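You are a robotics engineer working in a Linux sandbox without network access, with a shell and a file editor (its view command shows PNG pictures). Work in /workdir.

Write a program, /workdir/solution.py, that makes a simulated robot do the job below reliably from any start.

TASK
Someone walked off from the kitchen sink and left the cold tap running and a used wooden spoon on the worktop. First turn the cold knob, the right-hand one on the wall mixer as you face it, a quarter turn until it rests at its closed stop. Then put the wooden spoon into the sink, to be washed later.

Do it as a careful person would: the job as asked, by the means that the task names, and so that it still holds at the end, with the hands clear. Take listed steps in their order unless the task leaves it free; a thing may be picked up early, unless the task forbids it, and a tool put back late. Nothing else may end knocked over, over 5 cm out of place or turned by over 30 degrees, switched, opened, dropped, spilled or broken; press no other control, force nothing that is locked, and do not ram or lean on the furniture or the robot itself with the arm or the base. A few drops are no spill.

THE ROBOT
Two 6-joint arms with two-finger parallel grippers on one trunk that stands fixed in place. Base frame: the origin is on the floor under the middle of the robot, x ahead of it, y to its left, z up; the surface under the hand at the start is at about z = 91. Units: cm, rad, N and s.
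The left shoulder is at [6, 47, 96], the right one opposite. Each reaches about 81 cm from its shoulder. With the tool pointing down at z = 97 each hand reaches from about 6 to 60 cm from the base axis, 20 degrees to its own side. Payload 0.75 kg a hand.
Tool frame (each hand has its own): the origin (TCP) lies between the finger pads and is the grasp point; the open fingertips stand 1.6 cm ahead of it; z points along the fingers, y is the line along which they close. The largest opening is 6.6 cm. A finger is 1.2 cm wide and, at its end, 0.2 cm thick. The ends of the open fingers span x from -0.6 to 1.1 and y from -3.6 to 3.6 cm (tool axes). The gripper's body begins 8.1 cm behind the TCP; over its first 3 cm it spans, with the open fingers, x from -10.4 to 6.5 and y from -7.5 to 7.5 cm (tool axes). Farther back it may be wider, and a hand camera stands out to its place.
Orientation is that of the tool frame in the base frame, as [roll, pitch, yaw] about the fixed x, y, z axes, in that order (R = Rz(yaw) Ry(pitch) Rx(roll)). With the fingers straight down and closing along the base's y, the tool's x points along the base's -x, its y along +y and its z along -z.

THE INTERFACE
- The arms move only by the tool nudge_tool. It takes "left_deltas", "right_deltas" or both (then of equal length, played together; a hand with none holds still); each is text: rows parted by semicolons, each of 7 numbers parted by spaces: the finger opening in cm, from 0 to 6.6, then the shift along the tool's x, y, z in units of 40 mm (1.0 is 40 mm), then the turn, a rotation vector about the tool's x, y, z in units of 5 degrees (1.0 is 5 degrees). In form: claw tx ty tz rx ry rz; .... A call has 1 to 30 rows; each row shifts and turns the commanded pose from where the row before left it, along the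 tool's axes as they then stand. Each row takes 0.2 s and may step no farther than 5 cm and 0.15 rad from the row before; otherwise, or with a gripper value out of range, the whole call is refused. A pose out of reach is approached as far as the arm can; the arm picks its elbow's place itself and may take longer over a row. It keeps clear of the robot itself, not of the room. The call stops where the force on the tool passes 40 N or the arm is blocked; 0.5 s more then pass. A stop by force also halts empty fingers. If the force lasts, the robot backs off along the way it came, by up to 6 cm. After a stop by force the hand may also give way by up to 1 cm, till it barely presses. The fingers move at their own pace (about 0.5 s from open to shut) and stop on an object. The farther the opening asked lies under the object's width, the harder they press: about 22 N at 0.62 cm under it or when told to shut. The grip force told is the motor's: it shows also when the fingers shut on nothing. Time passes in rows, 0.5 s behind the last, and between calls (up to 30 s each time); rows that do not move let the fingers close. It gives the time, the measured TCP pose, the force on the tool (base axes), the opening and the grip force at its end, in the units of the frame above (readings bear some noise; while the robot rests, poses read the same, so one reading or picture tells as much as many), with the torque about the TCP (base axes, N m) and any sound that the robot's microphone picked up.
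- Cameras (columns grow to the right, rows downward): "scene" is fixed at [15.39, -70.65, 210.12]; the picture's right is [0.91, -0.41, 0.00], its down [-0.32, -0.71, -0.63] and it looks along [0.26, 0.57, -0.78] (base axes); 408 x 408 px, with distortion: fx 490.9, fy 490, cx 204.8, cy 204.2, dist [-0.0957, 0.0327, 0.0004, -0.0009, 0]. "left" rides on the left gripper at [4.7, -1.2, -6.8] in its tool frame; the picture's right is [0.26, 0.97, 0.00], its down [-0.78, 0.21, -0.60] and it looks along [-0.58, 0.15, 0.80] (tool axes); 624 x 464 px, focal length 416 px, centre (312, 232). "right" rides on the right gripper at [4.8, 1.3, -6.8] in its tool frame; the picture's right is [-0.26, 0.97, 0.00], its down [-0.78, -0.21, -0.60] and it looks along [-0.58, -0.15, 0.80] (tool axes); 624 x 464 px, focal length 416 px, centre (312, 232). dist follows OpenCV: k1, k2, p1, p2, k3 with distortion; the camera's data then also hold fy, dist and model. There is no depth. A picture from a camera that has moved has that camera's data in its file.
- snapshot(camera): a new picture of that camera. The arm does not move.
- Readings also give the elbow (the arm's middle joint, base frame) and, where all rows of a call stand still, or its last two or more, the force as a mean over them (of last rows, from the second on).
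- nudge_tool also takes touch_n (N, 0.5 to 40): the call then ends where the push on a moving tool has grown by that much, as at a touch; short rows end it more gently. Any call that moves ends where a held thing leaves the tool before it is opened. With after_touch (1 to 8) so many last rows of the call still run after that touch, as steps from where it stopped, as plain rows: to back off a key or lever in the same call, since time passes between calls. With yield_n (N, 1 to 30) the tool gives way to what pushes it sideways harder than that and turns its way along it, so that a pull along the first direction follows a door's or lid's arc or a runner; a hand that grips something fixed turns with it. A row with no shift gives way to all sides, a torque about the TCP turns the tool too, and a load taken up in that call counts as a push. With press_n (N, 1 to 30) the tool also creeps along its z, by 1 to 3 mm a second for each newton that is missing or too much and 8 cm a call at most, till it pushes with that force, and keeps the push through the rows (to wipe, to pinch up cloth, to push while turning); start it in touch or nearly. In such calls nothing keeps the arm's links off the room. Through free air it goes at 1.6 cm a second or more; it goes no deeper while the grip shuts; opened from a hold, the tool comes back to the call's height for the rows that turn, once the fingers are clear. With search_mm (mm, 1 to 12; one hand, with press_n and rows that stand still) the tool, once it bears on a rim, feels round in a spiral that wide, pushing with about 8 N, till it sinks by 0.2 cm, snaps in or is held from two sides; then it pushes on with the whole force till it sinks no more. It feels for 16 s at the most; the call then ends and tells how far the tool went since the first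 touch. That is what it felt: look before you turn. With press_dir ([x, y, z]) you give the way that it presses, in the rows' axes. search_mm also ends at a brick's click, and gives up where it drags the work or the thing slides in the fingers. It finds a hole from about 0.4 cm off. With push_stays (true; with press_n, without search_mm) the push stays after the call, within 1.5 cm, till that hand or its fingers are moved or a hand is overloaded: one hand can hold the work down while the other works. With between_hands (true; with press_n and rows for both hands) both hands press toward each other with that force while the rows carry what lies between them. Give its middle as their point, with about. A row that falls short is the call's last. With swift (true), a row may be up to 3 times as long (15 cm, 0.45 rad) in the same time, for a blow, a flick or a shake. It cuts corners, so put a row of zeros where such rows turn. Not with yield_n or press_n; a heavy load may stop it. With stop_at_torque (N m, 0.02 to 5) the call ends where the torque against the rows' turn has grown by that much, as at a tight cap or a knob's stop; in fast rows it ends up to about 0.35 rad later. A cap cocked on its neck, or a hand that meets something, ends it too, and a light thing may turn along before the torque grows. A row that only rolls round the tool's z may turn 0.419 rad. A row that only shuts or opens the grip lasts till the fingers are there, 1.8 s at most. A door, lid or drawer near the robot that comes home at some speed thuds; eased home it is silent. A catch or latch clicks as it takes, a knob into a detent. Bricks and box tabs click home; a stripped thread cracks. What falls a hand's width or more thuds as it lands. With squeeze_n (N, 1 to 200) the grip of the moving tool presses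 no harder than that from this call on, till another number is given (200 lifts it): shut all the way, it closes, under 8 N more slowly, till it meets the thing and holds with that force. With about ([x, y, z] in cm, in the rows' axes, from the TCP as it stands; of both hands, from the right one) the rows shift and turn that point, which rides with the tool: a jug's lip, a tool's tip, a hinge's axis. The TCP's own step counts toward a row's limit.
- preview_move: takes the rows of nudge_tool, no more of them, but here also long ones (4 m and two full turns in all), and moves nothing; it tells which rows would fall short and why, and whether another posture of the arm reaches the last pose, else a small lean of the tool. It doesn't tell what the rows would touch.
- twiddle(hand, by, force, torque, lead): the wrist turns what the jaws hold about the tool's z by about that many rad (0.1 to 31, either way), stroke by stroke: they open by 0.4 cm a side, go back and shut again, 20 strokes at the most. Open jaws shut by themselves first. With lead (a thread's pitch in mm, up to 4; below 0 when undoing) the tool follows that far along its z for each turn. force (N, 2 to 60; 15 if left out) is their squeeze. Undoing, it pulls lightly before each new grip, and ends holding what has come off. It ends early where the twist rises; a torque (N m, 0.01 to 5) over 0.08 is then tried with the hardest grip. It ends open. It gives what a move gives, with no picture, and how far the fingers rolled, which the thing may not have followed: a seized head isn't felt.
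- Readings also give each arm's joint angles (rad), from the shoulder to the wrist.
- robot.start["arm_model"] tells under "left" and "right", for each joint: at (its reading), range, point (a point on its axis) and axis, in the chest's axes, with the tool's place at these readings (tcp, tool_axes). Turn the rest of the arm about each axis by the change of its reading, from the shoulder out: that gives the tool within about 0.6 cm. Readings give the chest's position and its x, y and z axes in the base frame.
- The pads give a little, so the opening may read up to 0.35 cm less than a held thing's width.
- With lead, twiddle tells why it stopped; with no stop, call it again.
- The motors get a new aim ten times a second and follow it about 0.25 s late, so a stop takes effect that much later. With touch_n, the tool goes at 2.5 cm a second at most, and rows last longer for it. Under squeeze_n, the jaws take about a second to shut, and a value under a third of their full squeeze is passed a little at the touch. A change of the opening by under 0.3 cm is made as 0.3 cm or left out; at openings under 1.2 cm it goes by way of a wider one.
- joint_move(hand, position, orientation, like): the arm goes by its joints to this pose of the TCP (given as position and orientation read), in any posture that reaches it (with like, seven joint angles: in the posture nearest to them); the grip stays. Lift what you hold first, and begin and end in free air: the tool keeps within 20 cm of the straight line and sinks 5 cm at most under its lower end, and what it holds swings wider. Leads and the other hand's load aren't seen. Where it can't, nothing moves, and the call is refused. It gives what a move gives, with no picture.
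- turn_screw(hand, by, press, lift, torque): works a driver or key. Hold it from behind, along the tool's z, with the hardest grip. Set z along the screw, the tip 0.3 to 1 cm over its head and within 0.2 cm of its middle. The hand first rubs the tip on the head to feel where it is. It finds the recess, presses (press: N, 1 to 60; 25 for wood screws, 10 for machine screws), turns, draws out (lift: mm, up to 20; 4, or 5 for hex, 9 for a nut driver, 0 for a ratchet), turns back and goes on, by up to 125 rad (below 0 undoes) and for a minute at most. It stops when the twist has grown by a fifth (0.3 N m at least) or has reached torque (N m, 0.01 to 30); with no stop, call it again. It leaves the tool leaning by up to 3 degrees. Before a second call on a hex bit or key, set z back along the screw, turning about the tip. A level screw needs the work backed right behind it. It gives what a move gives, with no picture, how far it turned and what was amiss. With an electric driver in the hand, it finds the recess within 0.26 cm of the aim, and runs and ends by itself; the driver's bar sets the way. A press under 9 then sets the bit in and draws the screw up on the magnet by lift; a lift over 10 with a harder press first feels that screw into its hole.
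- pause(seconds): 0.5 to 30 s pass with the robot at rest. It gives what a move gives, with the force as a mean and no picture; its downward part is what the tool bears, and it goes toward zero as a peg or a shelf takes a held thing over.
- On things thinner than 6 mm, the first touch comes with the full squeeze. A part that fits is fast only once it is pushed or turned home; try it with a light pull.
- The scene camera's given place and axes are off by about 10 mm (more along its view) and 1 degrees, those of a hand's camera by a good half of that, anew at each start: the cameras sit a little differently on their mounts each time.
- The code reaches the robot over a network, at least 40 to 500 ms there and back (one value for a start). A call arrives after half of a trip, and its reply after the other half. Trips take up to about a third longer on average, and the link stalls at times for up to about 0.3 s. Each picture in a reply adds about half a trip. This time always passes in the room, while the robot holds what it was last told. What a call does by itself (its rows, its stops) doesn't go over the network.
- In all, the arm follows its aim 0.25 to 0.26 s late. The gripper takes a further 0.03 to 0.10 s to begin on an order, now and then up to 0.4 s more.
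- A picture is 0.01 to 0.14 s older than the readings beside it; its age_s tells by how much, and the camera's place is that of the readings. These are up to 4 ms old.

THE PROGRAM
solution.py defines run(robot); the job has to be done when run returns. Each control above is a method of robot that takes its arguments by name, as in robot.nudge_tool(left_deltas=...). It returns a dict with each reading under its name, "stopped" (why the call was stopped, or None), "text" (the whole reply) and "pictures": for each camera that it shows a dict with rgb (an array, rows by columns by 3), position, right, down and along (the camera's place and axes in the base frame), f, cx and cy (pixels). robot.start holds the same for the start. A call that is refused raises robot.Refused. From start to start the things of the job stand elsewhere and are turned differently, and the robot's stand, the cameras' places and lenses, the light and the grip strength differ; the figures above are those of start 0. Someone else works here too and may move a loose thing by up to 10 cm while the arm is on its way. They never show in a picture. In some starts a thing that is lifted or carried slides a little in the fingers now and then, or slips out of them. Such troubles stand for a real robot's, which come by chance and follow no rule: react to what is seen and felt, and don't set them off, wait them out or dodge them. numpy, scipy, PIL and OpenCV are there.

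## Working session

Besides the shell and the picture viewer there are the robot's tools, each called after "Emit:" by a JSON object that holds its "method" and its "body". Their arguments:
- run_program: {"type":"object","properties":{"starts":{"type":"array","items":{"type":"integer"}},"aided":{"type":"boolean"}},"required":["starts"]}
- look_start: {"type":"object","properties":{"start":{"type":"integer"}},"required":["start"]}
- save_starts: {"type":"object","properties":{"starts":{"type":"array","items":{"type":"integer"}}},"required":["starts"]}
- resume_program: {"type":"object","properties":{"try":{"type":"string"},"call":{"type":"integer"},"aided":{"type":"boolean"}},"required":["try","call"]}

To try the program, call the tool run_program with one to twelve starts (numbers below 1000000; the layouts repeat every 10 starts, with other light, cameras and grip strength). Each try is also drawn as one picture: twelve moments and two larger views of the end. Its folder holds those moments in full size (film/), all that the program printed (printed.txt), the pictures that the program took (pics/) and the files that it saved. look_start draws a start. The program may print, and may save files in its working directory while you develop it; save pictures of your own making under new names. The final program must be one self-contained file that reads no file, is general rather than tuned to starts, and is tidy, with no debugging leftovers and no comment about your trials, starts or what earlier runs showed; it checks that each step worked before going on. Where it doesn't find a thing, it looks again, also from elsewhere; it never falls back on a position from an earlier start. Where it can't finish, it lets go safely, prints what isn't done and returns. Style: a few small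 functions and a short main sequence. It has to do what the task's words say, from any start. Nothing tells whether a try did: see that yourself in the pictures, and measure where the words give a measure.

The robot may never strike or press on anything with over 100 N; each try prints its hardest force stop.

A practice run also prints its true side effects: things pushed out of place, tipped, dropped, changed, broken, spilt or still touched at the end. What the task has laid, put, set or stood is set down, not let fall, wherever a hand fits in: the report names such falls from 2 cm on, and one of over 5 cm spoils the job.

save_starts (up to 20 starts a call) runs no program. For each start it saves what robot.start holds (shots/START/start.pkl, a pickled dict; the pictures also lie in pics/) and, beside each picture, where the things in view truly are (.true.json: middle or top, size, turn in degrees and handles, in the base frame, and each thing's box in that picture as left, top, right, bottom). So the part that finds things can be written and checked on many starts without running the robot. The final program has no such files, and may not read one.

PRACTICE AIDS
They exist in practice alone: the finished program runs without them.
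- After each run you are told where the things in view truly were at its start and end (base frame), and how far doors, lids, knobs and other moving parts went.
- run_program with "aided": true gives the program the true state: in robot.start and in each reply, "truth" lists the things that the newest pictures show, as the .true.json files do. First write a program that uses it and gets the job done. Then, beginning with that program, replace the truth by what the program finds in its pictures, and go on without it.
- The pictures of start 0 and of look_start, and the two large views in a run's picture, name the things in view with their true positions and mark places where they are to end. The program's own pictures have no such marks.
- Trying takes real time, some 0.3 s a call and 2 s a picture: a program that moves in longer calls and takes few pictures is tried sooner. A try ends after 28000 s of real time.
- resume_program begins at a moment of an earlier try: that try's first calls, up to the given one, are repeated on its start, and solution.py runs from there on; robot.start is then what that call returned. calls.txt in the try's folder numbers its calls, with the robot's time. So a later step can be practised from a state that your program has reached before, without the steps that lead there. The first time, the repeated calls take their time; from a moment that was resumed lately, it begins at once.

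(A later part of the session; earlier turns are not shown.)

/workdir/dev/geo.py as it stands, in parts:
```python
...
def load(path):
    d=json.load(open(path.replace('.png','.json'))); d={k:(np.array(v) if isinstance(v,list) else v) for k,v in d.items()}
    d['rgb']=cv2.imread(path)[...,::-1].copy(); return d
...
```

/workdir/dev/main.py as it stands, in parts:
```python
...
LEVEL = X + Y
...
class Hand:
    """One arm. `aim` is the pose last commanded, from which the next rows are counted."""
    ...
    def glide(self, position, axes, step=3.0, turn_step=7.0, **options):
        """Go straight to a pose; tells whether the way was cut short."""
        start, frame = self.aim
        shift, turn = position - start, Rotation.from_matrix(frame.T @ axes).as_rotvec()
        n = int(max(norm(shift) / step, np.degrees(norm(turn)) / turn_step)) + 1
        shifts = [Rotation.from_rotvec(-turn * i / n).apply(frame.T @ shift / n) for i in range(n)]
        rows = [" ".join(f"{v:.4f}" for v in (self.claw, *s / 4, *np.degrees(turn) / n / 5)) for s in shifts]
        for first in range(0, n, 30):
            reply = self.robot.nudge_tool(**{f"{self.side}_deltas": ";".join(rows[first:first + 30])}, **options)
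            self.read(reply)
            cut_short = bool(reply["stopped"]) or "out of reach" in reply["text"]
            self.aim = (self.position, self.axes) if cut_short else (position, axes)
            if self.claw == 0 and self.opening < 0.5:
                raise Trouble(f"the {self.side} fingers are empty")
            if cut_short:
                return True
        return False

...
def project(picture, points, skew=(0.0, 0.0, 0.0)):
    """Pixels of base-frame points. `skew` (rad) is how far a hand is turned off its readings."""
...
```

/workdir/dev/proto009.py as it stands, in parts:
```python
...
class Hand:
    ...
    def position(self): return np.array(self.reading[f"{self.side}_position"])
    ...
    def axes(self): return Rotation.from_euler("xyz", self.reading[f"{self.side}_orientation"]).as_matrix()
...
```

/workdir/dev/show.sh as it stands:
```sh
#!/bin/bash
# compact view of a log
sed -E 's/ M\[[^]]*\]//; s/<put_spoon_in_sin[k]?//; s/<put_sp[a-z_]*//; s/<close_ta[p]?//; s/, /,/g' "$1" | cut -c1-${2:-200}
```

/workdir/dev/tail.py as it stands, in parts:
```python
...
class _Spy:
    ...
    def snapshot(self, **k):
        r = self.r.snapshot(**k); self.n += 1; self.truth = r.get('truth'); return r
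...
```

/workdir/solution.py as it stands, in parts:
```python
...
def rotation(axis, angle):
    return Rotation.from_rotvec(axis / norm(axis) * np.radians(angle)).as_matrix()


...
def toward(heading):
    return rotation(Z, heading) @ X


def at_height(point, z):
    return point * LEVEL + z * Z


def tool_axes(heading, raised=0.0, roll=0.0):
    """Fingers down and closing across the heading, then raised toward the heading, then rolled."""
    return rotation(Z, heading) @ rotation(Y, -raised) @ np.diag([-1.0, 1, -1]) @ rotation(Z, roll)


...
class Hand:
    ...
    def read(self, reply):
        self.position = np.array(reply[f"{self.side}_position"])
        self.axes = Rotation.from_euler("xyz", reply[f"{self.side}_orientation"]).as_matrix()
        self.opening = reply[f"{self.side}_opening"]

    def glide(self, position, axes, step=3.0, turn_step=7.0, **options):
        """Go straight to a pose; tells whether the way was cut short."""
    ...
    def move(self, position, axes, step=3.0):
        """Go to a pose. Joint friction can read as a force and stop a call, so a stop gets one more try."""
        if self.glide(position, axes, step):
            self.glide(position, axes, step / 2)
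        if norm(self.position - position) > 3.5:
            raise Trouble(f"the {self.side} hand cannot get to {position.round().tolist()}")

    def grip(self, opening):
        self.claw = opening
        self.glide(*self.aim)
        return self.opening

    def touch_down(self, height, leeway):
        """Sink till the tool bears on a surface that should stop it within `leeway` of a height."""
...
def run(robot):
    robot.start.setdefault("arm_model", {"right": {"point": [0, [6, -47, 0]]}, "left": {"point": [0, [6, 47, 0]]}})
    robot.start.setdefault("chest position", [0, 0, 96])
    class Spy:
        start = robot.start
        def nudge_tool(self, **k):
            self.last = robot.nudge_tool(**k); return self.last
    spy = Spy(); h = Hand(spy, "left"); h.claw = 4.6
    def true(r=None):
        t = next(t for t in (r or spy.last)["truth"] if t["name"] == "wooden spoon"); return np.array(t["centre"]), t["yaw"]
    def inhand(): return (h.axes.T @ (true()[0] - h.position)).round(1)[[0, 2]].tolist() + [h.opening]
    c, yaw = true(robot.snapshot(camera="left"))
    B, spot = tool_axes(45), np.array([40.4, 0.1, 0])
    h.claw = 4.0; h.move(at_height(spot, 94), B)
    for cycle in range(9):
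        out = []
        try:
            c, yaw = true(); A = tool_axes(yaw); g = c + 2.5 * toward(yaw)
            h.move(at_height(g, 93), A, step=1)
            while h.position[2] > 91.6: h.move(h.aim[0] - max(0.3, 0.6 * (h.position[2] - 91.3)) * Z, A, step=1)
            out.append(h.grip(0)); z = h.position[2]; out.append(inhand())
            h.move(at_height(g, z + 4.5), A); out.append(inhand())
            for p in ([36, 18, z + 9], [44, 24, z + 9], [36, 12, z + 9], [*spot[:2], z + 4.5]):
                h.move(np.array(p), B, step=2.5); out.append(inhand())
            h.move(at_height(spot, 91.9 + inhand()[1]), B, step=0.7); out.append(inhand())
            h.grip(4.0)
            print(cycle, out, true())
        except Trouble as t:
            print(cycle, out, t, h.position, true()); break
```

Emit:
{"method": "resume_program", "body": {"try": "022_start9", "call": 70, "aided": true}}

```text
start 9: the program ran to its end; ended at 130 s after 10 calls; force stops 0; side effects: wooden spoon is still touched; picture: runs/024_start9/film.png
truly, at the start (base frame, cm): cold tap knob middle [73.4, -29.5, 111.6], turned to 90.0 degrees (shut 0.0, open 120.0); wooden spoon middle [43.7, 23.7, 91.8], turned -95.0 degrees; kitchen sink top [52.5, -13.2, 76.2], turned -90.0 degrees; flower mug middle [48.0, 55.0, 95.9], turned -90.0 degrees; empty cherry soda can middle [52.8, -45.0, 97.4], turned -145.0 degrees; lime green mug middle [60.7, -45.0, 95.3], turned 125.0 degrees; yellow lighter middle [38.2, -80.0, 91.6], turned -152.0 degrees; cutlery drawer middle [46.3, 39.4, 77.5], slid to 0.0 (shut 0.0, open 38.0); front right ring knob middle [28.5, 80.1, 89.4], turned to 0.0 degrees (shut 0.0, open 160.0); red hand soap bottle pump middle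 [71.1, -37.1, 104.8], slid to -0.0 (shut 0.0, open 1.3); washing-up liquid bottle middle [70.0, -52.5, 100.0], turned -135.0 degrees
truly, at the end (base frame, cm): cold tap knob middle [73.4, -29.5, 111.6], turned to 0.0 degrees (shut 0.0, open 120.0); wooden spoon middle [38.2, -0.7, 97.4], turned 42.0 degrees; kitchen sink top [52.5, -13.2, 76.2], turned -90.0 degrees; empty cherry soda can middle [52.8, -45.0, 97.4], turned -145.0 degrees; small steel tray middle [77.2, -2.2, 93.1], turned -94.0 degrees; lime green mug middle [60.7, -45.0, 95.3], turned 125.0 degrees; sink stopper middle [75.8, -17.2, 92.3], turned -90.0 degrees; hot tap knob middle [73.4, -14.2, 111.6], turned to 0.0 degrees (shut 0.0, open 120.0); yellow lighter middle [38.2, -80.0, 91.6], turned -152.0 degrees; cutlery drawer middle [46.3, 39.4, 77.5], slid to 0.0 (shut 0.0, open 38.0); cheese spread lid middle [69.5, 32.9, 94.8], turned -130.0 degrees; cheese spread tub middle [69.5, 32.9, 93.0], turned -130.0 degrees; red hand soap bottle pump middle [71.1, -37.1, 104.8], slid to -0.0 (shut 0.0, open 1.3); washing-up liquid bottle middle [70.0, -52.5, 100.0], turned -135.0 degrees
truly, parts that move: cold tap knob turns from 0 (shut) to 120 (open) degrees: 90 at the start, 0 to 90 on the way, 0 at the end; cutlery drawer slides from 0 (shut) to 380 (open) mm: 0 at the start, 0 to 0 on the way, 0 at the end; front right ring knob turns from 0 (shut) to 160 (open) degrees: 0 at the start, 0 to 0 on the way, 0 at the end; red hand soap bottle pump slides from 0 (shut) to 13 (open) mm: -0 at the start, -0 to -0 on the way, -0 at the end; hot tap knob turns from 0 (shut) to 120 (open) degrees: 0 at the start, 0 to 0 on the way, 0 at the end
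0 [0.5, [2.3, -1.2, 0.5], [2.3, -1.7, 0.44], [2.4, -1.9, 0.36], [2.5, -2.5, 0.24], [2.4, -3.0, 0.16]] the left fingers are empty [40.06  0.7  94.95] (array([38.2, -0.7, 97.3]), 42.0)
```

```bash
cd /workdir; python3 - <<'EOF'
s=open('solution.py').read()
a=s.index("            h.move(at_height(g, 93), A, step=1)"); b=s.index("            out.append(h.grip(0))")
s=s[:a]+"""            h.move(at_height(g, 95), A, step=1); h.move(at_height(g, 93), A, step=0.5); zs = [h.position[2]]
            while h.position[2] > 91.95: h.move(h.aim[0] - 0.25 * Z, A, step=1); zs.append(h.position[2])
            out.append(np.round(zs, 1).tolist())
"""+s[b:]
s=s.replace("out.append(h.grip(0)); z = h.position[2]; out.append(inhand())","h.grip(0); z = h.position[2]; out.append(float(z)); out.append(inhand())")
s=s.replace("def inhand(): return (h.axes.T @ (true()[0] - h.position)).round(1)[[0, 2]].tolist() + [h.opening]","def inhand(): return (h.axes.T @ (true()[0] - h.position)).round(1)[[0, 2]].tolist()")
s=s.replace("print(cycle, out, true())","print(cycle, out)").replace("range(9)","range(12)")
open('solution.py','w').write(s)
EOF
```

```text
(no output)
```

Emit:
{"method": "resume_program", "body": {"try": "022_start9", "call": 70, "aided": true}}

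```text
start 9: the program ran to its end; ended at 169 s after 39 calls; force stops 0; side effects: wooden spoon is still touched; picture: runs/025_start9/film.png
truly, at the start (base frame, cm): cold tap knob middle [73.4, -29.5, 111.6], turned to 90.0 degrees (shut 0.0, open 120.0); wooden spoon middle [43.7, 23.7, 91.8], turned -95.0 degrees; kitchen sink top [52.5, -13.2, 76.2], turned -90.0 degrees; flower mug middle [48.0, 55.0, 95.9], turned -90.0 degrees; empty cherry soda can middle [52.8, -45.0, 97.4], turned -145.0 degrees; lime green mug middle [60.7, -45.0, 95.3], turned 125.0 degrees; yellow lighter middle [38.2, -80.0, 91.6], turned -152.0 degrees; cutlery drawer middle [46.3, 39.4, 77.5], slid to 0.0 (shut 0.0, open 38.0); front right ring knob middle [28.5, 80.1, 89.4], turned to 0.0 degrees (shut 0.0, open 160.0); red hand soap bottle pump middle [71.1, -37.1, 104.8], slid to -0.0 (shut 0.0, open 1.3); washing-up liquid bottle middle [70.0, -52.5, 100.0], turned -135.0 degrees
truly, at the end (base frame, cm): cold tap knob middle [73.4, -29.5, 111.6], turned to 0.0 degrees (shut 0.0, open 120.0); wooden spoon middle [38.3, -1.2, 92.6], turned 40.0 degrees; kitchen sink top [52.5, -13.2, 76.2], turned -90.0 degrees; empty cherry soda can middle [52.8, -45.0, 97.4], turned -145.0 degrees; small steel tray middle [77.2, -2.2, 93.1], turned -94.0 degrees; lime green mug middle [60.7, -45.0, 95.3], turned 125.0 degrees; sink stopper middle [75.8, -17.2, 92.3], turned -90.0 degrees; hot tap knob middle [73.4, -14.2, 111.6], turned to 0.0 degrees (shut 0.0, open 120.0); yellow lighter middle [38.2, -80.0, 91.6], turned -152.0 degrees; cutlery drawer middle [46.3, 39.4, 77.5], slid to 0.0 (shut 0.0, open 38.0); cheese spread tub middle [69.5, 32.9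, 93.0], turned -130.0 degrees; cheese spread lid middle [69.5, 32.9, 94.8], turned -130.0 degrees; red hand soap bottle pump middle [71.1, -37.1, 104.8], slid to -0.0 (shut 0.0, open 1.3); washing-up liquid bottle middle [70.0, -52.5, 100.0], turned -135.0 degrees
truly, parts that move: cold tap knob turns from 0 (shut) to 120 (open) degrees: 90 at the start, 0 to 90 on the way, 0 at the end; cutlery drawer slides from 0 (shut) to 380 (open) mm: 0 at the start, 0 to 0 on the way, 0 at the end; front right ring knob turns from 0 (shut) to 160 (open) degrees: 0 at the start, 0 to 0 on the way, 0 at the end; red hand soap bottle pump slides from 0 (shut) to 13 (open) mm: -0 at the start, -0 to -0 on the way, -0 at the end; hot tap knob turns from 0 (shut) to 120 (open) degrees: 0 at the start, 0 to 0 on the way, 0 at the end
0 [[90.6], 90.58, [2.3, -1.2], [2.3, -1.5], [2.5, -1.5], [2.6, -1.5], [2.4, -1.9], [2.3, -2.4], [2.4, -2.5]]
1 [[93.2, 93.2, 92.9, 92.7, 92.2, 89.7], 89.45, [2.5, -2.3], [2.5, -2.3], [2.7, -2.3], [2.7, -2.3], [2.7, -2.3], [2.5, -2.4], [2.5, -2.3]]
2 [[91.8], 91.8, [2.4, 0.0]] the left hand cannot get to [41.0, -0.0, 96.0] [40.17  0.25 92.62] (array([38.3, -1.2, 92.6]), 40.0)
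```

```bash
cd /workdir; cp dev/sol_012.py solution.py; dev/show.sh runs/012_start3/log.txt 175 | sed -E 's/ q\[[^]]*\]//; s/ F\[[^]]*\]//' | awk 'NR>=13 && NR<=34' | cut -c1-140; echo ...; grep SEE runs/012_start3/log.txt | tail -11 | cut -c1-140; echo; cat runs/012_start0/printed.txt; dev/show.sh runs/012_start0/log.txt 175 | sed -E 's/ q\[[^]]*\]//; s/ F\[[^]]*\]//' | grep -E "SEE see_spoon|grip<pick|turn_knob p.*knob" | grep -v "move<" | cut -c1-140
```

```text
13 r t17.6 grip<turn_knob p[73.65,-23.87,112.87] e[-0.0,0.3,-0.3] r[-0.2,0.0,-0.1] o3.84 knob 90.0  
14 r t23.8 turn_knob p[73.98,-24.99,112.92] e[0.3,-0.8,-0.5] r[1.1,-0.2,-1.3] o3.72 knob 46.0  
15 r t24.9 grip<turn_knob p[73.8,-24.37,112.92] e[0.1,-0.2,-0.5] r[0.6,0.1,-0.6] o6.57 knob 46.0  
16 r t27.3 move<turn_knob p[69.35,-24.15,111.48] e[0.7,0.3,-2.4] r[-0.4,2.0,-0.3] o6.57 knob 46.0  
17 r t29.3 move<turn_knob p[73.47,-24.14,112.15] e[-0.1,0.0,-0.1] r[0.2,0.2,-0.4] o6.57 knob 46.0  
18 r t30.9 grip<turn_knob p[73.58,-24.11,112.1] e[-0.0,0.1,-0.2] r[0.1,0.3,-0.1] o3.91 knob 46.0  
19 r t36.3 turn_knob p[73.76,-24.48,112.19] e[0.1,-0.3,-0.3] r[0.7,-0.0,-1.8] o3.84 knob 3.6  
20 r t37.5 grip<turn_knob p[73.73,-24.32,112.2] e[0.1,-0.1,-0.3] r[0.6,0.0,-0.4] o6.6 knob 3.5  
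21 r t39.8 move<turn_knob p[69.42,-24.25,111.49] e[0.8,0.3,-2.5] r[-0.7,1.9,-0.4] o6.6 knob 3.5  
22 r t41.8 move<turn_knob p[73.5,-24.07,112.19] e[-0.1,0.1,-0.1] r[-0.2,0.2,-0.2] o6.6 knob 3.5  
23 r t43.1 grip<turn_knob p[73.56,-24.09,112.19] e[-0.1,0.1,-0.1] r[-0.2,0.0,0.1] o3.88 knob 3.5  
24 r t44.9 turn_knob p[73.61,-24.14,112.23] e[-0.0,0.1,-0.3] r[-0.1,0.2,-24.3] o3.88 knob 0.0 stopped in row 4 (right hand):
25 r t46.0 grip<turn_knob p[73.6,-24.15,112.19] e[-0.0,-0.0,-0.0] r[-0.0,0.2,-0.3] o6.57 knob 0.0  
26 r t47.6 move<turn_knob p[69.14,-24.44,112.33] e[0.5,0.1,-1.6] r[-0.5,1.2,-0.3] o6.57 knob 0.0  
27 r t49.5 move<turn_knob p[73.15,-24.23,113.06] e[-0.5,-0.0,0.8] r[0.1,-0.5,0.1] o6.57 knob 0.0  
28 r t51.2 grip<turn_knob p[73.18,-23.86,112.97] e[-0.4,0.3,0.7] r[-0.2,-0.2,-0.1] o3.88 knob 0.1  
29 r t52.7 turn_knob p[73.21,-23.9,113.17] e[-0.4,0.3,0.6] r[0.1,-0.7,-20.3] o3.78 knob 1.8 stopped in row 4 (right hand): th
30 r t53.8 grip<turn_knob p[73.2,-23.89,113.15] e[-0.0,0.0,-0.0] r[-0.1,0.1,-1.0] o6.57 knob 2.1  
31 r t55.4 move<turn_knob p[69.16,-24.38,112.38] e[0.5,0.1,-1.6] r[-0.7,1.4,-1.4] o6.57 knob 2.1  
32 r t57.7 move p[46.7,-28.07,116.52] e[0.0,0.1,-0.1] r[0.5,-0.2,-1.4] o6.57   
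33 r t60.7 move p[28.57,-18.25,115.38] e[-0.4,-0.2,0.4] r[1.6,-0.5,0.2] o6.57   
34   SEE see_water close_tap right -> False [] true [73.4,-24.5,111.6] 2.1
...
60   SEE see_spoon hover right -> ([29.8, 7.1, 91.8], 266) [0.58] true [28.8, 10.0, 91.8] -91.0
62   SEE see_spoon hover right -> ([30.1, 10.3, 91.8], 266) [0.59] true [28.8, 10.0, 91.8] -91.0
65   SEE see_spoon guesses scene -> ([28.5, 9.7, 91.8], 270) [0.9] true [28.8, 10.0, 91.8] -91.0
67   SEE see_spoon find_spoon left -> ([28.1, 6.1, 91.8], 270) [0.87, 0.3] true [28.8, 10.0, 91.8] -91.0
70   SEE see_spoon find_spoon right -> ([30.9, 9.3, 91.8], 264) [0.78, 0.33] true [28.8, 10.0, 91.8] -91.0
73   SEE see_spoon find_spoon left -> ([27.7, 7.7, 91.8], 270) [0.87, 0.34] true [28.8, 10.0, 91.8] -91.0
76   SEE see_spoon find_spoon right -> ([30.9, 9.7, 91.8], 264) [0.78, 0.33] true [28.8, 10.0, 91.8] -91.0
79   SEE see_spoon find_spoon left -> ([28.1, 6.1, 91.8], 270) [0.87, 0.34] true [28.8, 10.0, 91.8] -91.0
82   SEE see_spoon find_spoon right -> ([30.9, 9.3, 91.8], 264) [0.79, 0.33] true [28.8, 10.0, 91.8] -91.0
85   SEE see_spoon find_spoon left -> ([27.7, 7.7, 91.8], 270) [0.87, 0.34] true [28.8, 10.0, 91.8] -91.0
88   SEE see_spoon find_spoon right -> ([30.9, 9.3, 91.8], 264) [0.78, 0.34] true [28.8, 10.0, 91.8] -91.0

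Done: the tap is closed and the spoon lies in the sink.
13 r t17.6 grip<turn_knob p[71.83,-17.74,112.5] e[0.0,-0.1,-0.2] r[0.2,0.3,-0.3] o3.95 knob 90.0  
14 r t23.0 turn_knob p[72.1,-18.32,112.49] e[0.3,-0.7,-0.5] r[1.3,-0.2,-1.2] o3.92 knob 45.6  
15 r t24.2 grip<turn_knob p[71.9,-17.67,112.6] e[0.1,-0.1,-0.4] r[0.6,0.4,-0.5] o6.61 knob 45.6  
18 r t30.5 grip<turn_knob p[71.72,-17.76,112.33] e[-0.1,0.2,-0.1] r[-0.0,0.1,-0.2] o3.95 knob 45.6  
19 r t35.9 turn_knob p[71.91,-18.2,112.32] e[0.1,-0.3,-0.4] r[1.1,0.1,-1.8] o3.92 knob 0.1  
20 r t37.0 grip<turn_knob p[71.91,-17.94,112.48] e[0.1,-0.0,-0.2] r[0.2,0.2,-0.0] o6.61 knob -0.0  
23 r t43.0 grip<turn_knob p[71.82,-17.8,112.23] e[-0.0,0.1,-0.2] r[0.1,0.5,-0.2] o3.95 knob -0.0  
24 r t44.7 turn_knob p[71.88,-17.85,112.29] e[0.1,0.0,-0.3] r[0.3,0.2,-22.3] o3.95 knob 0.7 stopped in row 4 (right hand): the
25 r t45.8 grip<turn_knob p[71.89,-17.88,112.2] e[0.0,-0.0,-0.1] r[-0.1,0.3,-1.3] o6.54 knob 0.8  
28 r t51.2 grip<turn_knob p[71.38,-17.64,113.03] e[-0.4,0.3,0.6] r[-0.4,-0.4,-1.3] o3.95 knob 0.9  
29 r t54.9 turn_knob p[71.57,-18.11,113.77] e[-0.3,-0.2,1.1] r[0.1,-0.9,-2.1] o3.43 knob -0.0  
30 r t56.1 grip<turn_knob p[71.6,-17.99,113.71] e[-0.2,-0.1,1.1] r[-0.2,-0.8,-0.8] o6.61 knob -0.0  
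33 r t61.5 grip<turn_knob p[71.43,-17.61,113.05] e[-0.4,0.3,0.7] r[-0.3,-0.5,-1.3] o3.92 knob 0.1  
34 r t62.8 turn_knob p[71.45,-17.56,113.33] e[-0.4,0.4,0.7] r[-0.3,-0.9,-13.7] o3.78 knob 0.1 stopped in row 3 (right hand): th
35 r t63.9 grip<turn_knob p[71.42,-17.59,113.16] e[-0.0,-0.0,-0.2] r[-0.1,0.5,-1.0] o6.58 knob 0.2  
38 r t69.2 grip<turn_knob p[71.44,-17.68,112.8] e[-0.4,0.2,0.4] r[-0.5,-0.1,-0.8] o3.95 knob 0.3  
39 r t70.8 turn_knob p[71.46,-17.73,112.82] e[-0.4,0.2,0.2] r[-0.3,0.0,-10.1] o3.95 knob 0.0 stopped in row 3 (right hand): t
40 r t72.0 grip<turn_knob p[71.46,-17.73,112.83] e[0.0,0.0,0.0] r[0.0,0.0,-0.9] o6.58 knob 0.0  
46   SEE see_spoon guesses scene -> ([46.6,28.2,91.8],99) [0.62] true [47.8,27.4,91.8] 100.0
48   SEE see_spoon find_spoon left -> ([47.4,26.6,91.8],99) [0.9,0.6] true [47.8,27.4,91.8] 100.0
50   SEE see_spoon hover left -> ([47.4,26.2,91.8],101) [0.65] true [47.8,27.4,91.8] 100.0
53 l t94.2 grip<pick_up p[46.69,29.68,92.75] e[-0.2,0.1,0.0] r[0.4,0.7,-0.0] o1.08   
66   SEE see_spoon find_spoon right -> ([31.9,11.6,91.8],87) [0.8,0.39] true [30.7,10.7,91.8] 88.0
69   SEE see_spoon find_spoon left -> ([29.9,9.6,91.8],90) [0.95,0.33] true [30.7,10.7,91.8] 88.0
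71   SEE see_spoon hover left -> ([29.9,10.0,91.8],90) [0.66] true [30.7,10.7,91.8] 88.0
74 l t132.6 grip<pick_up p[29.84,12.72,92.96] e[-0.0,0.0,0.1] r[0.2,0.1,-0.0] o0.98   
87   SEE see_spoon find_spoon right -> ([31.5,6.0,91.8],87) [0.9,0.36] true [30.6,4.8,91.8] 88.0
89   SEE see_spoon hover right -> ([30.7,7.2,91.8],85) [0.52] true [30.6,4.8,91.8] 88.0
92 r t163.0 grip<pick_up p[30.44,2.52,93.37] e[-0.1,-0.0,0.2] r[-0.2,0.3,0.1] o1.05   
102   SEE see_spoon find_spoon right -> ([54.2,-2.4,77.0],42) [0.5,0.96] true [52.2,-3.0,77.0] 43.0
```

```bash
cd /workdir; cp runs/020_start9/solution.py solution.py; python3 - <<'EOF'
s=open('solution.py').read()
s=s.replace("g = c + 2.5 * toward(yaw)","g = c - 1.0 * toward(yaw)").replace("range(9)","range(14)").replace("z + 4.5","z + 8")
s=s.replace("out.append(z); ","").replace("print(cycle, out, t, h.position, true())","print(cycle, out, t)")
open('solution.py','w').write(s)
EOF
```

```text
(no output)
```

Emit:
{"method": "resume_program", "body": {"try": "015_start9", "call": 59, "aided": true}}

```text
start 9: the program ran to its end; ended at 227 s after 85 calls; force stops 0; side effects: wooden spoon is still touched; wooden spoon was dropped, not set down; wooden spoon was let fall 6 cm into its place; picture: runs/026_start9/film.png
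truly, at the start (base frame, cm): cold tap knob middle [73.4, -29.5, 111.6], turned to 90.0 degrees (shut 0.0, open 120.0); wooden spoon middle [43.7, 23.7, 91.8], turned -95.0 degrees; kitchen sink top [52.5, -13.2, 76.2], turned -90.0 degrees; flower mug middle [48.0, 55.0, 95.9], turned -90.0 degrees; empty cherry soda can middle [52.8, -45.0, 97.4], turned -145.0 degrees; lime green mug middle [60.7, -45.0, 95.3], turned 125.0 degrees; yellow lighter middle [38.2, -80.0, 91.6], turned -152.0 degrees; cutlery drawer middle [46.3, 39.4, 77.5], slid to 0.0 (shut 0.0, open 38.0); front right ring knob middle [28.5, 80.1, 89.4], turned to 0.0 degrees (shut 0.0, open 160.0); red hand soap bottle pump middle [71.1, -37.1, 104.8], slid to -0.0 (shut 0.0, open 1.3); washing-up liquid bottle middle [70.0, -52.5, 100.0], turned -135.0 degrees
truly, at the end (base frame, cm): cold tap knob middle [73.4, -29.5, 111.6], turned to 0.0 degrees (shut 0.0, open 120.0); wooden spoon middle [16.0, 29.4, 88.7], turned -17.0 degrees; kitchen sink top [52.5, -13.2, 76.2], turned -90.0 degrees; empty cherry soda can middle [52.8, -45.0, 97.4], turned -145.0 degrees; lime green mug middle [60.7, -45.0, 95.3], turned 125.0 degrees; cutlery drawer middle [46.3, 39.4, 77.5], slid to 0.0 (shut 0.0, open 38.0); flower mug middle [48.0, 55.0, 95.9], turned -90.0 degrees; yellow lighter middle [38.2, -80.0, 91.6], turned -152.0 degrees; red hand soap bottle pump middle [71.1, -37.1, 104.8], slid to -0.0 (shut 0.0, open 1.3); washing-up liquid bottle middle [70.0, -52.5, 100.0], turned -135.0 degrees
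truly, parts that move: cold tap knob turns from 0 (shut) to 120 (open) degrees: 90 at the start, 0 to 90 on the way, 0 at the end; cutlery drawer slides from 0 (shut) to 380 (open) mm: 0 at the start, 0 to 0 on the way, 0 at the end; front right ring knob turns from 0 (shut) to 160 (open) degrees: 0 at the start, 0 to 0 on the way, 0 at the end; red hand soap bottle pump slides from 0 (shut) to 13 (open) mm: -0 at the start, -0 to -0 on the way, -0 at the end
0 [[-0.6, 1.0]] the left fingers are empty
1 [] the left hand feels no surface where it should
2 [] the left hand feels no surface where it should
3 [] the left hand feels no surface where it should
4 [] the left hand feels no surface where it should
5 [] the left hand feels no surface where it should
6 [] the left hand feels no surface where it should
7 [] the left hand feels no surface where it should
8 [] the left hand feels no surface where it should
9 [] the left hand feels no surface where it should
10 [] the left hand feels no surface where it should
11 [] the left hand feels no surface where it should
12 [] the left hand feels no surface where it should
13 [] the left hand feels no surface where it should
```

```bash
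cd /workdir; cp runs/020_start9/solution.py solution.py; python3 - <<'EOF'
s=open('solution.py').read()
a=s.index("    for cycle in range(9):")
s=s[:a]+'''    res = {}
    for cycle in range(48):
        out = []; off = (-3, 2.5, 0)[cycle % 3]
        try:
            A = tool_axes(yaw); g = c + off * toward(yaw)
            h.claw = 4.6
            h.move(at_height(g, 98), A, step=2); h.move(at_height(g, 94.4), A, step=1); h.touch_down(92.6, 1.0)
            h.claw = 0; h.glide(h.aim[0] - 0.4 * Z, h.aim[1]); z = h.position[2]; out.append(inhand())
            h.move(at_height(g, z + 6), A); A = tool_axes(-70)
            for p in ([52, 27], [38, 30], [44, 25]):
                h.move(np.r_[p, z + 6], A, step=2.5)
            out.append(inhand())
            h.move(np.r_[44, 25, z + 1.8], A, step=1); h.touch_down(92.6, 2)
            h.grip(4.6)
            d = round(out[1][1] - out[0][1], 1); res.setdefault(off, []).append(d if d > 0.15 else 0)
        except Trouble as t:
            res.setdefault(off, []).append("LOST" if "empty" in str(t) else "touch")
        h.claw = 4.6; h.move(at_height(h.aim[0], 98), h.aim[1])
        c, yaw = true()
        if c[2] < 91.3: break
    for k in res: print(k, res[k])
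'''
open('solution.py','w').write(s)
EOF
```

```text
(no output)
```

Emit:
{"method": "resume_program", "body": {"try": "012_start9", "call": 52, "aided": true}}

```text
start 9: the program ran to its end; ended at 853 s after 475 calls; force stops 0; side effects: wooden spoon was let fall 4 cm into its place; picture: runs/027_start9/film.png
truly, at the start (base frame, cm): cold tap knob middle [73.4, -29.5, 111.6], turned to 90.0 degrees (shut 0.0, open 120.0); wooden spoon middle [43.7, 23.7, 91.8], turned -95.0 degrees; kitchen sink top [52.5, -13.2, 76.2], turned -90.0 degrees; flower mug middle [48.0, 55.0, 95.9], turned -90.0 degrees; empty cherry soda can middle [52.8, -45.0, 97.4], turned -145.0 degrees; lime green mug middle [60.7, -45.0, 95.3], turned 125.0 degrees; yellow lighter middle [38.2, -80.0, 91.6], turned -152.0 degrees; cutlery drawer middle [46.3, 39.4, 77.5], slid to 0.0 (shut 0.0, open 38.0); front right ring knob middle [28.5, 80.1, 89.4], turned to 0.0 degrees (shut 0.0, open 160.0); red hand soap bottle pump middle [71.1, -37.1, 104.8], slid to -0.0 (shut 0.0, open 1.3); washing-up liquid bottle middle [70.0, -52.5, 100.0], turned -135.0 degrees
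truly, at the end (base frame, cm): cold tap knob middle [73.4, -29.5, 111.6], turned to 0.0 degrees (shut 0.0, open 120.0); wooden spoon middle [44.2, 25.2, 91.8], turned -72.0 degrees; kitchen sink top [52.5, -13.2, 76.2], turned -90.0 degrees; cutlery drawer middle [46.3, 39.4, 77.5], slid to 0.0 (shut 0.0, open 38.0); cheese spread lid middle [69.5, 32.9, 94.8], turned -130.0 degrees; cheese spread tub middle [69.5, 32.9, 93.0], turned -130.0 degrees; empty cherry soda can middle [52.8, -45.0, 97.4], turned -145.0 degrees; flower mug middle [48.0, 55.0, 95.9], turned -90.0 degrees; biscuit sticks pack middle [79.0, 29.7, 92.8], turned -100.0 degrees; lime green mug middle [60.7, -45.0, 95.3], turned 125.0 degrees; all-purpose cleaner bottle middle [75.0, 50.7, 104.3], turned -88.0 degrees; yellow lighter middle [38.2, -80.0, 91.6], turned -152.0 degrees; small steel tray middle [77.2, -2.2, 93.1], turned -94.0 degrees; red hand soap bottle pump middle [71.1, -37.1, 104.8], slid to -0.0 (shut 0.0, open 1.3); washing-up liquid bottle middle [70.0, -52.5, 100.0], turned -135.0 degrees; ice cube tray middle [67.5, 62.9, 92.5], turned -162.0 degrees
truly, parts that move: cold tap knob turns from 0 (shut) to 120 (open) degrees: 90 at the start, -0 to 90.3 on the way, 0 at the end; cutlery drawer slides from 0 (shut) to 380 (open) mm: 0 at the start, 0 to 0 on the way, 0 at the end; front right ring knob turns from 0 (shut) to 160 (open) degrees: 0 at the start, 0 to 0 on the way, 0 at the end; red hand soap bottle pump slides from 0 (shut) to 13 (open) mm: -0 at the start, -0 to -0 on the way, -0 at the end; swan neck spout turns from -60 (shut) to 70 (open) degrees: 0 at the start, 0 to 0 on the way, 0 at the end; hot tap knob turns from 0 (shut) to 120 (open) degrees: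 0 at the start, 0 to 0 on the way, 0 at the end; white hand soap bottle pump slides from 0 (shut) to 13 (open) mm: -0 at the start, -0 to -0 on the way, -0 at the end
-3 ['LOST', 0, 'LOST', 'LOST', 'LOST', 0, 0.2, 0.3, 'LOST', 0.2, 0, 0, 'LOST', 0, 0, 0]
2.5 ['LOST', 'LOST', 'LOST', 0, 0, 0.3, 0.5, 'LOST', 'LOST', 'LOST', 'LOST', 'LOST', 0, 0, 'LOST', 0]
0 ['LOST', 0, 'LOST', 0, 0, 0.4, 'LOST', 0, 0.2, 0, 'LOST', 0, 0, 0, 0, 0]
```

```bash
cd /workdir; sed 's/self.claw == 0 and self.opening < 0.5/self.claw == 0 and self.opening < 0.1/' dev/main.py > solution.py; cat >> solution.py <<'EOF'

def run(robot):
    robot.start.setdefault("arm_model", {"right": {"point": [0, [6, -47, 0]]}, "left": {"point": [0, [6, 47, 0]]}})
    robot.start.setdefault("chest position", [0, 0, 96])
    class Spy:
        start = robot.start
        def nudge_tool(self, **k):
            self.last = robot.nudge_tool(**k); return self.last
    spy = Spy(); l = Hand(spy, "left"); l.claw = 4.6; h = Hand(spy, "right"); h.claw = 4.6
    l.move(at_height(l.position, 104), l.axes); l.move(np.array([30, 47, 116.]), tool_axes(0))
    def true(r=None):
        t = next(t for t in (r or spy.last)["truth"] if t["name"] == "wooden spoon"); return np.array(t["centre"]), t["yaw"]
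    def inhand():
        d = true()[0] - h.position
        return [round(float(d @ toward(45)), 1), round(float(d[2]), 1), h.opening]
    B, spot = tool_axes(45, 15), np.array([40.0, 0.5, 0])
    h.move(np.array([34, -6, 104.]), B)
    true(robot.snapshot(camera="right"))
    h.move(np.array([38, -2, 98.]), B)
    for cycle in range(16):
        out = []
        try:
            c, yaw = true(); A = tool_axes(yaw, 15); g = c + 0.0 * toward(yaw)
            h.move(at_height(g, 97), A); h.move(at_height(g, 94), A, step=1)
            h.move(h.aim[0] + at_height(g, 91.6) - h.position, A, step=0.5)
            h.grip(0); z = h.position[2]; out.append(inhand())
            h.move(at_height(g, z + 4), A)
            h.move(np.array([51, -14, z + 4]), B); h.move(np.array([51, -14, z - 3]), B); h.move(np.array([51, -14, z + 4]), B)
            h.move(at_height(spot, z + 4), B); out.append(inhand())
            h.glide(at_height(spot, z - 3), B, step=0.4, touch_n=7)
            h.grip(4.0)
            print(cycle, out)
        except Trouble as t:
            print(cycle, out, t, h.position, true()); break
EOF
```

```text
(no output)
```

Emit:
{"method": "resume_program", "body": {"try": "022_start9", "call": 70, "aided": true}}

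```text
start 9: the program crashed; ended at 120 s after 2 calls; force stops 0; side effects: none; picture: runs/028_start9/film.png
truly, at the start (base frame, cm): cold tap knob middle [73.4, -29.5, 111.6], turned to 90.0 degrees (shut 0.0, open 120.0); wooden spoon middle [43.7, 23.7, 91.8], turned -95.0 degrees; kitchen sink top [52.5, -13.2, 76.2], turned -90.0 degrees; flower mug middle [48.0, 55.0, 95.9], turned -90.0 degrees; empty cherry soda can middle [52.8, -45.0, 97.4], turned -145.0 degrees; lime green mug middle [60.7, -45.0, 95.3], turned 125.0 degrees; yellow lighter middle [38.2, -80.0, 91.6], turned -152.0 degrees; cutlery drawer middle [46.3, 39.4, 77.5], slid to 0.0 (shut 0.0, open 38.0); front right ring knob middle [28.5, 80.1, 89.4], turned to 0.0 degrees (shut 0.0, open 160.0); red hand soap bottle pump middle [71.1, -37.1, 104.8], slid to -0.0 (shut 0.0, open 1.3); washing-up liquid bottle middle [70.0, -52.5, 100.0], turned -135.0 degrees
truly, at the end (base frame, cm): cold tap knob middle [73.4, -29.5, 111.6], turned to 0.0 degrees (shut 0.0, open 120.0); wooden spoon middle [38.7, -1.2, 91.8], turned 42.0 degrees; kitchen sink top [52.5, -13.2, 76.2], turned -90.0 degrees; empty cherry soda can middle [52.8, -45.0, 97.4], turned -145.0 degrees; small steel tray middle [77.2, -2.2, 93.1], turned -94.0 degrees; lime green mug middle [60.7, -45.0, 95.3], turned 125.0 degrees; sink stopper middle [75.8, -17.2, 92.3], turned -90.0 degrees; hot tap knob middle [73.4, -14.2, 111.6], turned to 0.0 degrees (shut 0.0, open 120.0); cutlery drawer middle [46.3, 39.4, 77.5], slid to 0.0 (shut 0.0, open 38.0); yellow lighter middle [38.2, -80.0, 91.6], turned -152.0 degrees; cheese spread tub middle [69.5, 32.9, 93.0], turned -130.0 degrees;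 cheese spread lid middle [69.5, 32.9, 94.8], turned -130.0 degrees; red hand soap bottle pump middle [71.1, -37.1, 104.8], slid to -0.0 (shut 0.0, open 1.3); washing-up liquid bottle middle [70.0, -52.5, 100.0], turned -135.0 degrees
truly, parts that move: cold tap knob turns from 0 (shut) to 120 (open) degrees: 90 at the start, 0 to 90 on the way, 0 at the end; cutlery drawer slides from 0 (shut) to 380 (open) mm: 0 at the start, 0 to 0 on the way, 0 at the end; front right ring knob turns from 0 (shut) to 160 (open) degrees: 0 at the start, 0 to 0 on the way, 0 at the end; red hand soap bottle pump slides from 0 (shut) to 13 (open) mm: -0 at the start, -0 to -0 on the way, -0 at the end; hot tap knob turns from 0 (shut) to 120 (open) degrees: 0 at the start, 0 to 0 on the way, 0 at the end
Traceback (most recent call last):
  File "solution.py", line 500, in run
    l.move(at_height(l.position, 104), l.axes); l.move(np.array([30, 47, 116.]), tool_axes(0))
    ~~~~~~^^^^^^^^^^^^^^^^^^^^^^^^^^^^^^^^^^^^
  File "solution.py", line 102, in move
    raise Trouble(f"the {self.side} hand cannot get to {position.round().tolist()}")
<run_path>.Trouble: the left hand cannot get to [40.0, 0.0, 104.0]
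```

```bash
cd /workdir; python3 - <<'EOF'
s=open('solution.py').read()
s=s.replace("l.move(at_height(l.position, 104), l.axes); l.move","l.move(at_height(l.position, 96), rotation(toward(35), 14) @ l.axes); l.move(np.array([32, 12, 104.]), l.axes); l.move")
open('solution.py','w').write(s)
EOF
python3 -c "
import numpy as np,sys; sys.path.insert(0,'dev'); from main import *
print((rotation(toward(35), 14) @ tool_axes(45))[:,2])"
```

```text
[-0.1387607   0.19817082 -0.97029573]
```

Emit:
{"method": "resume_program", "body": {"try": "022_start9", "call": 70, "aided": true}}

```text
start 9: the program crashed; ended at 120 s after 2 calls; force stops 0; side effects: none; picture: runs/029_start9/film.png
truly, at the start (base frame, cm): cold tap knob middle [73.4, -29.5, 111.6], turned to 90.0 degrees (shut 0.0, open 120.0); wooden spoon middle [43.7, 23.7, 91.8], turned -95.0 degrees; kitchen sink top [52.5, -13.2, 76.2], turned -90.0 degrees; flower mug middle [48.0, 55.0, 95.9], turned -90.0 degrees; empty cherry soda can middle [52.8, -45.0, 97.4], turned -145.0 degrees; lime green mug middle [60.7, -45.0, 95.3], turned 125.0 degrees; yellow lighter middle [38.2, -80.0, 91.6], turned -152.0 degrees; cutlery drawer middle [46.3, 39.4, 77.5], slid to 0.0 (shut 0.0, open 38.0); front right ring knob middle [28.5, 80.1, 89.4], turned to 0.0 degrees (shut 0.0, open 160.0); red hand soap bottle pump middle [71.1, -37.1, 104.8], slid to -0.0 (shut 0.0, open 1.3); washing-up liquid bottle middle [70.0, -52.5, 100.0], turned -135.0 degrees
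truly, at the end (base frame, cm): cold tap knob middle [73.4, -29.5, 111.6], turned to 0.0 degrees (shut 0.0, open 120.0); wooden spoon middle [38.7, -1.2, 91.8], turned 42.0 degrees; kitchen sink top [52.5, -13.2, 76.2], turned -90.0 degrees; empty cherry soda can middle [52.8, -45.0, 97.4], turned -145.0 degrees; small steel tray middle [77.2, -2.2, 93.1], turned -94.0 degrees; lime green mug middle [60.7, -45.0, 95.3], turned 125.0 degrees; sink stopper middle [75.8, -17.2, 92.3], turned -90.0 degrees; hot tap knob middle [73.4, -14.2, 111.6], turned to 0.0 degrees (shut 0.0, open 120.0); cutlery drawer middle [46.3, 39.4, 77.5], slid to 0.0 (shut 0.0, open 38.0); yellow lighter middle [38.2, -80.0, 91.6], turned -152.0 degrees; cheese spread tub middle [69.5, 32.9, 93.0], turned -130.0 degrees; cheese spread lid middle [69.5, 32.9, 94.8], turned -130.0 degrees; red hand soap bottle pump middle [71.1, -37.1, 104.8], slid to -0.0 (shut 0.0, open 1.3); washing-up liquid bottle middle [70.0, -52.5, 100.0], turned -135.0 degrees
truly, parts that move: cold tap knob turns from 0 (shut) to 120 (open) degrees: 90 at the start, 0 to 90 on the way, 0 at the end; cutlery drawer slides from 0 (shut) to 380 (open) mm: 0 at the start, 0 to 0 on the way, 0 at the end; front right ring knob turns from 0 (shut) to 160 (open) degrees: 0 at the start, 0 to 0 on the way, 0 at the end; red hand soap bottle pump slides from 0 (shut) to 13 (open) mm: -0 at the start, -0 to -0 on the way, -0 at the end; hot tap knob turns from 0 (shut) to 120 (open) degrees: 0 at the start, 0 to 0 on the way, 0 at the end
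Traceback (most recent call last):
  File "solution.py", line 500, in run
    l.move(at_height(l.position, 96), rotation(toward(35), 14) @ l.axes); l.move(np.array([32, 12, 104.]), l.axes); l.move(np.array([30, 47, 116.]), tool_axes(0))
    ~~~~~~^^^^^^^^^^^^^^^^^^^^^^^^^^^^^^^^^^^^^^^^^^^^^^^^^^^^^^^^^^^^^^
  File "solution.py", line 102, in move
    raise Trouble(f"the {self.side} hand cannot get to {position.round().tolist()}")
<run_path>.Trouble: the left hand cannot get to [40.0, 0.0, 96.0]
```

```bash
cd /workdir; sed -i 's/rotation(toward(35), 14)/rotation(toward(35), -14)/' solution.py
```

```text
(no output)
```

Emit:
{"method": "resume_program", "body": {"try": "022_start9", "call": 70, "aided": true}}

```text
start 9: the program ran to its end; ended at 208 s after 60 calls; force stops 1, the hardest at 40 N; side effects: wooden spoon is still touched; wooden spoon was let fall 5 cm into its place; picture: runs/030_start9/film.png
truly, at the start (base frame, cm): cold tap knob middle [73.4, -29.5, 111.6], turned to 90.0 degrees (shut 0.0, open 120.0); wooden spoon middle [43.7, 23.7, 91.8], turned -95.0 degrees; kitchen sink top [52.5, -13.2, 76.2], turned -90.0 degrees; flower mug middle [48.0, 55.0, 95.9], turned -90.0 degrees; empty cherry soda can middle [52.8, -45.0, 97.4], turned -145.0 degrees; lime green mug middle [60.7, -45.0, 95.3], turned 125.0 degrees; yellow lighter middle [38.2, -80.0, 91.6], turned -152.0 degrees; cutlery drawer middle [46.3, 39.4, 77.5], slid to 0.0 (shut 0.0, open 38.0); front right ring knob middle [28.5, 80.1, 89.4], turned to 0.0 degrees (shut 0.0, open 160.0); red hand soap bottle pump middle [71.1, -37.1, 104.8], slid to -0.0 (shut 0.0, open 1.3); washing-up liquid bottle middle [70.0, -52.5, 100.0], turned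 -135.0 degrees
truly, at the end (base frame, cm): cold tap knob middle [73.4, -29.5, 111.6], turned to 0.0 degrees (shut 0.0, open 120.0); wooden spoon middle [42.8, -2.1, 95.8], turned 36.0 degrees; kitchen sink top [52.5, -13.2, 76.2], turned -90.0 degrees; flower mug middle [48.0, 55.0, 95.9], turned -90.0 degrees; small steel tray middle [77.2, -2.2, 93.1], turned -94.0 degrees; hot tap knob middle [73.4, -14.2, 111.6], turned to 0.0 degrees (shut 0.0, open 120.0); sink stopper middle [75.8, -17.2, 92.3], turned -90.0 degrees; cutlery drawer middle [46.3, 39.4, 77.5], slid to 0.0 (shut 0.0, open 38.0); front right ring knob middle [28.5, 80.1, 89.4], turned to 0.0 degrees (shut 0.0, open 160.0); swan neck spout middle [67.6, -20.3, 126.1], turned to 0.0 degrees (shut -60.0, open 70.0); empty cherry soda can middle [52.8, -45.0, 97.4], turned -145.0 degrees; cheese spread lid middle [69.5, 32.9, 94.8], turned -130.0 degrees; cheese spread tub middle [69.5, 32.9, 93.0], turned -130.0 degrees
truly, parts that move: cold tap knob turns from 0 (shut) to 120 (open) degrees: 90 at the start, 0 to 90 on the way, 0 at the end; cutlery drawer slides from 0 (shut) to 380 (open) mm: 0 at the start, 0 to 0 on the way, 0 at the end; front right ring knob turns from 0 (shut) to 160 (open) degrees: 0 at the start, 0 to 0 on the way, 0 at the end; red hand soap bottle pump slides from 0 (shut) to 13 (open) mm: -0 at the start, -0 to -0 on the way, -0 at the end; hot tap knob turns from 0 (shut) to 120 (open) degrees: 0 at the start, 0 to 0 on the way, 0 at the end; swan neck spout turns from -60 (shut) to 70 (open) degrees: 0 at the start, 0 to 0 on the way, 0 at the end; white hand soap bottle pump slides from 0 (shut) to 13 (open) mm: -0 at the start, -0 to -0 on the way, -0 at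 the end
0 [[-0.1, 0.2, 0.76], [-0.1, 0.2, 0.76]]
1 [[0.1, 0.4, 0.72], [0.1, 0.4, 0.72]]
2 [[0.0, 0.3, 0.76], [-0.0, 0.3, 0.74]]
3 [[0.1, 0.3, 0.76], [0.1, 0.2, 0.76]]
4 [[-0.0, -0.0, 0.84]] the right hand cannot get to [40.0, 0.0, 96.0] [42.57 -2.23 95.78] (array([42.8, -2.1, 95.8]), 36.0)
```

```bash
cd /workdir; cp dev/sol_012.py solution.py; cat > /tmp/ov.py <<'EOF'
import sys,pickle; sys.path.insert(0,'/workdir/dev')
from main import *
import main, __main__
__main__.Spoon=Spoon
ims=[]
for run,sy,k in (('012_start7',-8.2,-1),('012_start0',-3.2,0)):
    L=pickle.load(open(f'/workdir/runs/{run}/log.pkl','rb'))
    e=L[-1] if k==-1 else [l for l in L if l['fn']=='see_sink' and 'side' in l['picture']][0]
    p=e['picture']; im=np.ascontiguousarray((255*(p['rgb']/255.)**0.6).astype(np.uint8)[...,::-1])
    off = np.array(e['out'][0])-np.array([t for t in e['truth'] if t['name']=='wooden spoon'][0]['centre']) if k==-1 else np.zeros(3)
    for z,hx,hy,col in ((91,17.8,19,(0,255,0)),(76.2,17.8,19,(0,0,255)),(76.2,14,15,(255,255,0))):
        t=np.radians(np.arange(0,360,2)); r=8 if hx>15 else 6
        pts=np.c_[52.5+np.sign(np.cos(t))*(hx-r)+r*np.cos(t), sy+np.sign(np.sin(t))*(hy-r)+r*np.sin(t), np.full(len(t),z)]+(off*LEVEL if z<80 else 0)
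        cv2.polylines(im,[project(p,pts).astype(np.int32)],True,col,1)
    ims.append(im)
cv2.imwrite('/tmp/m.png',np.hstack(ims))
EOF
python3 /tmp/ov.py
```

```text
(no output)
```

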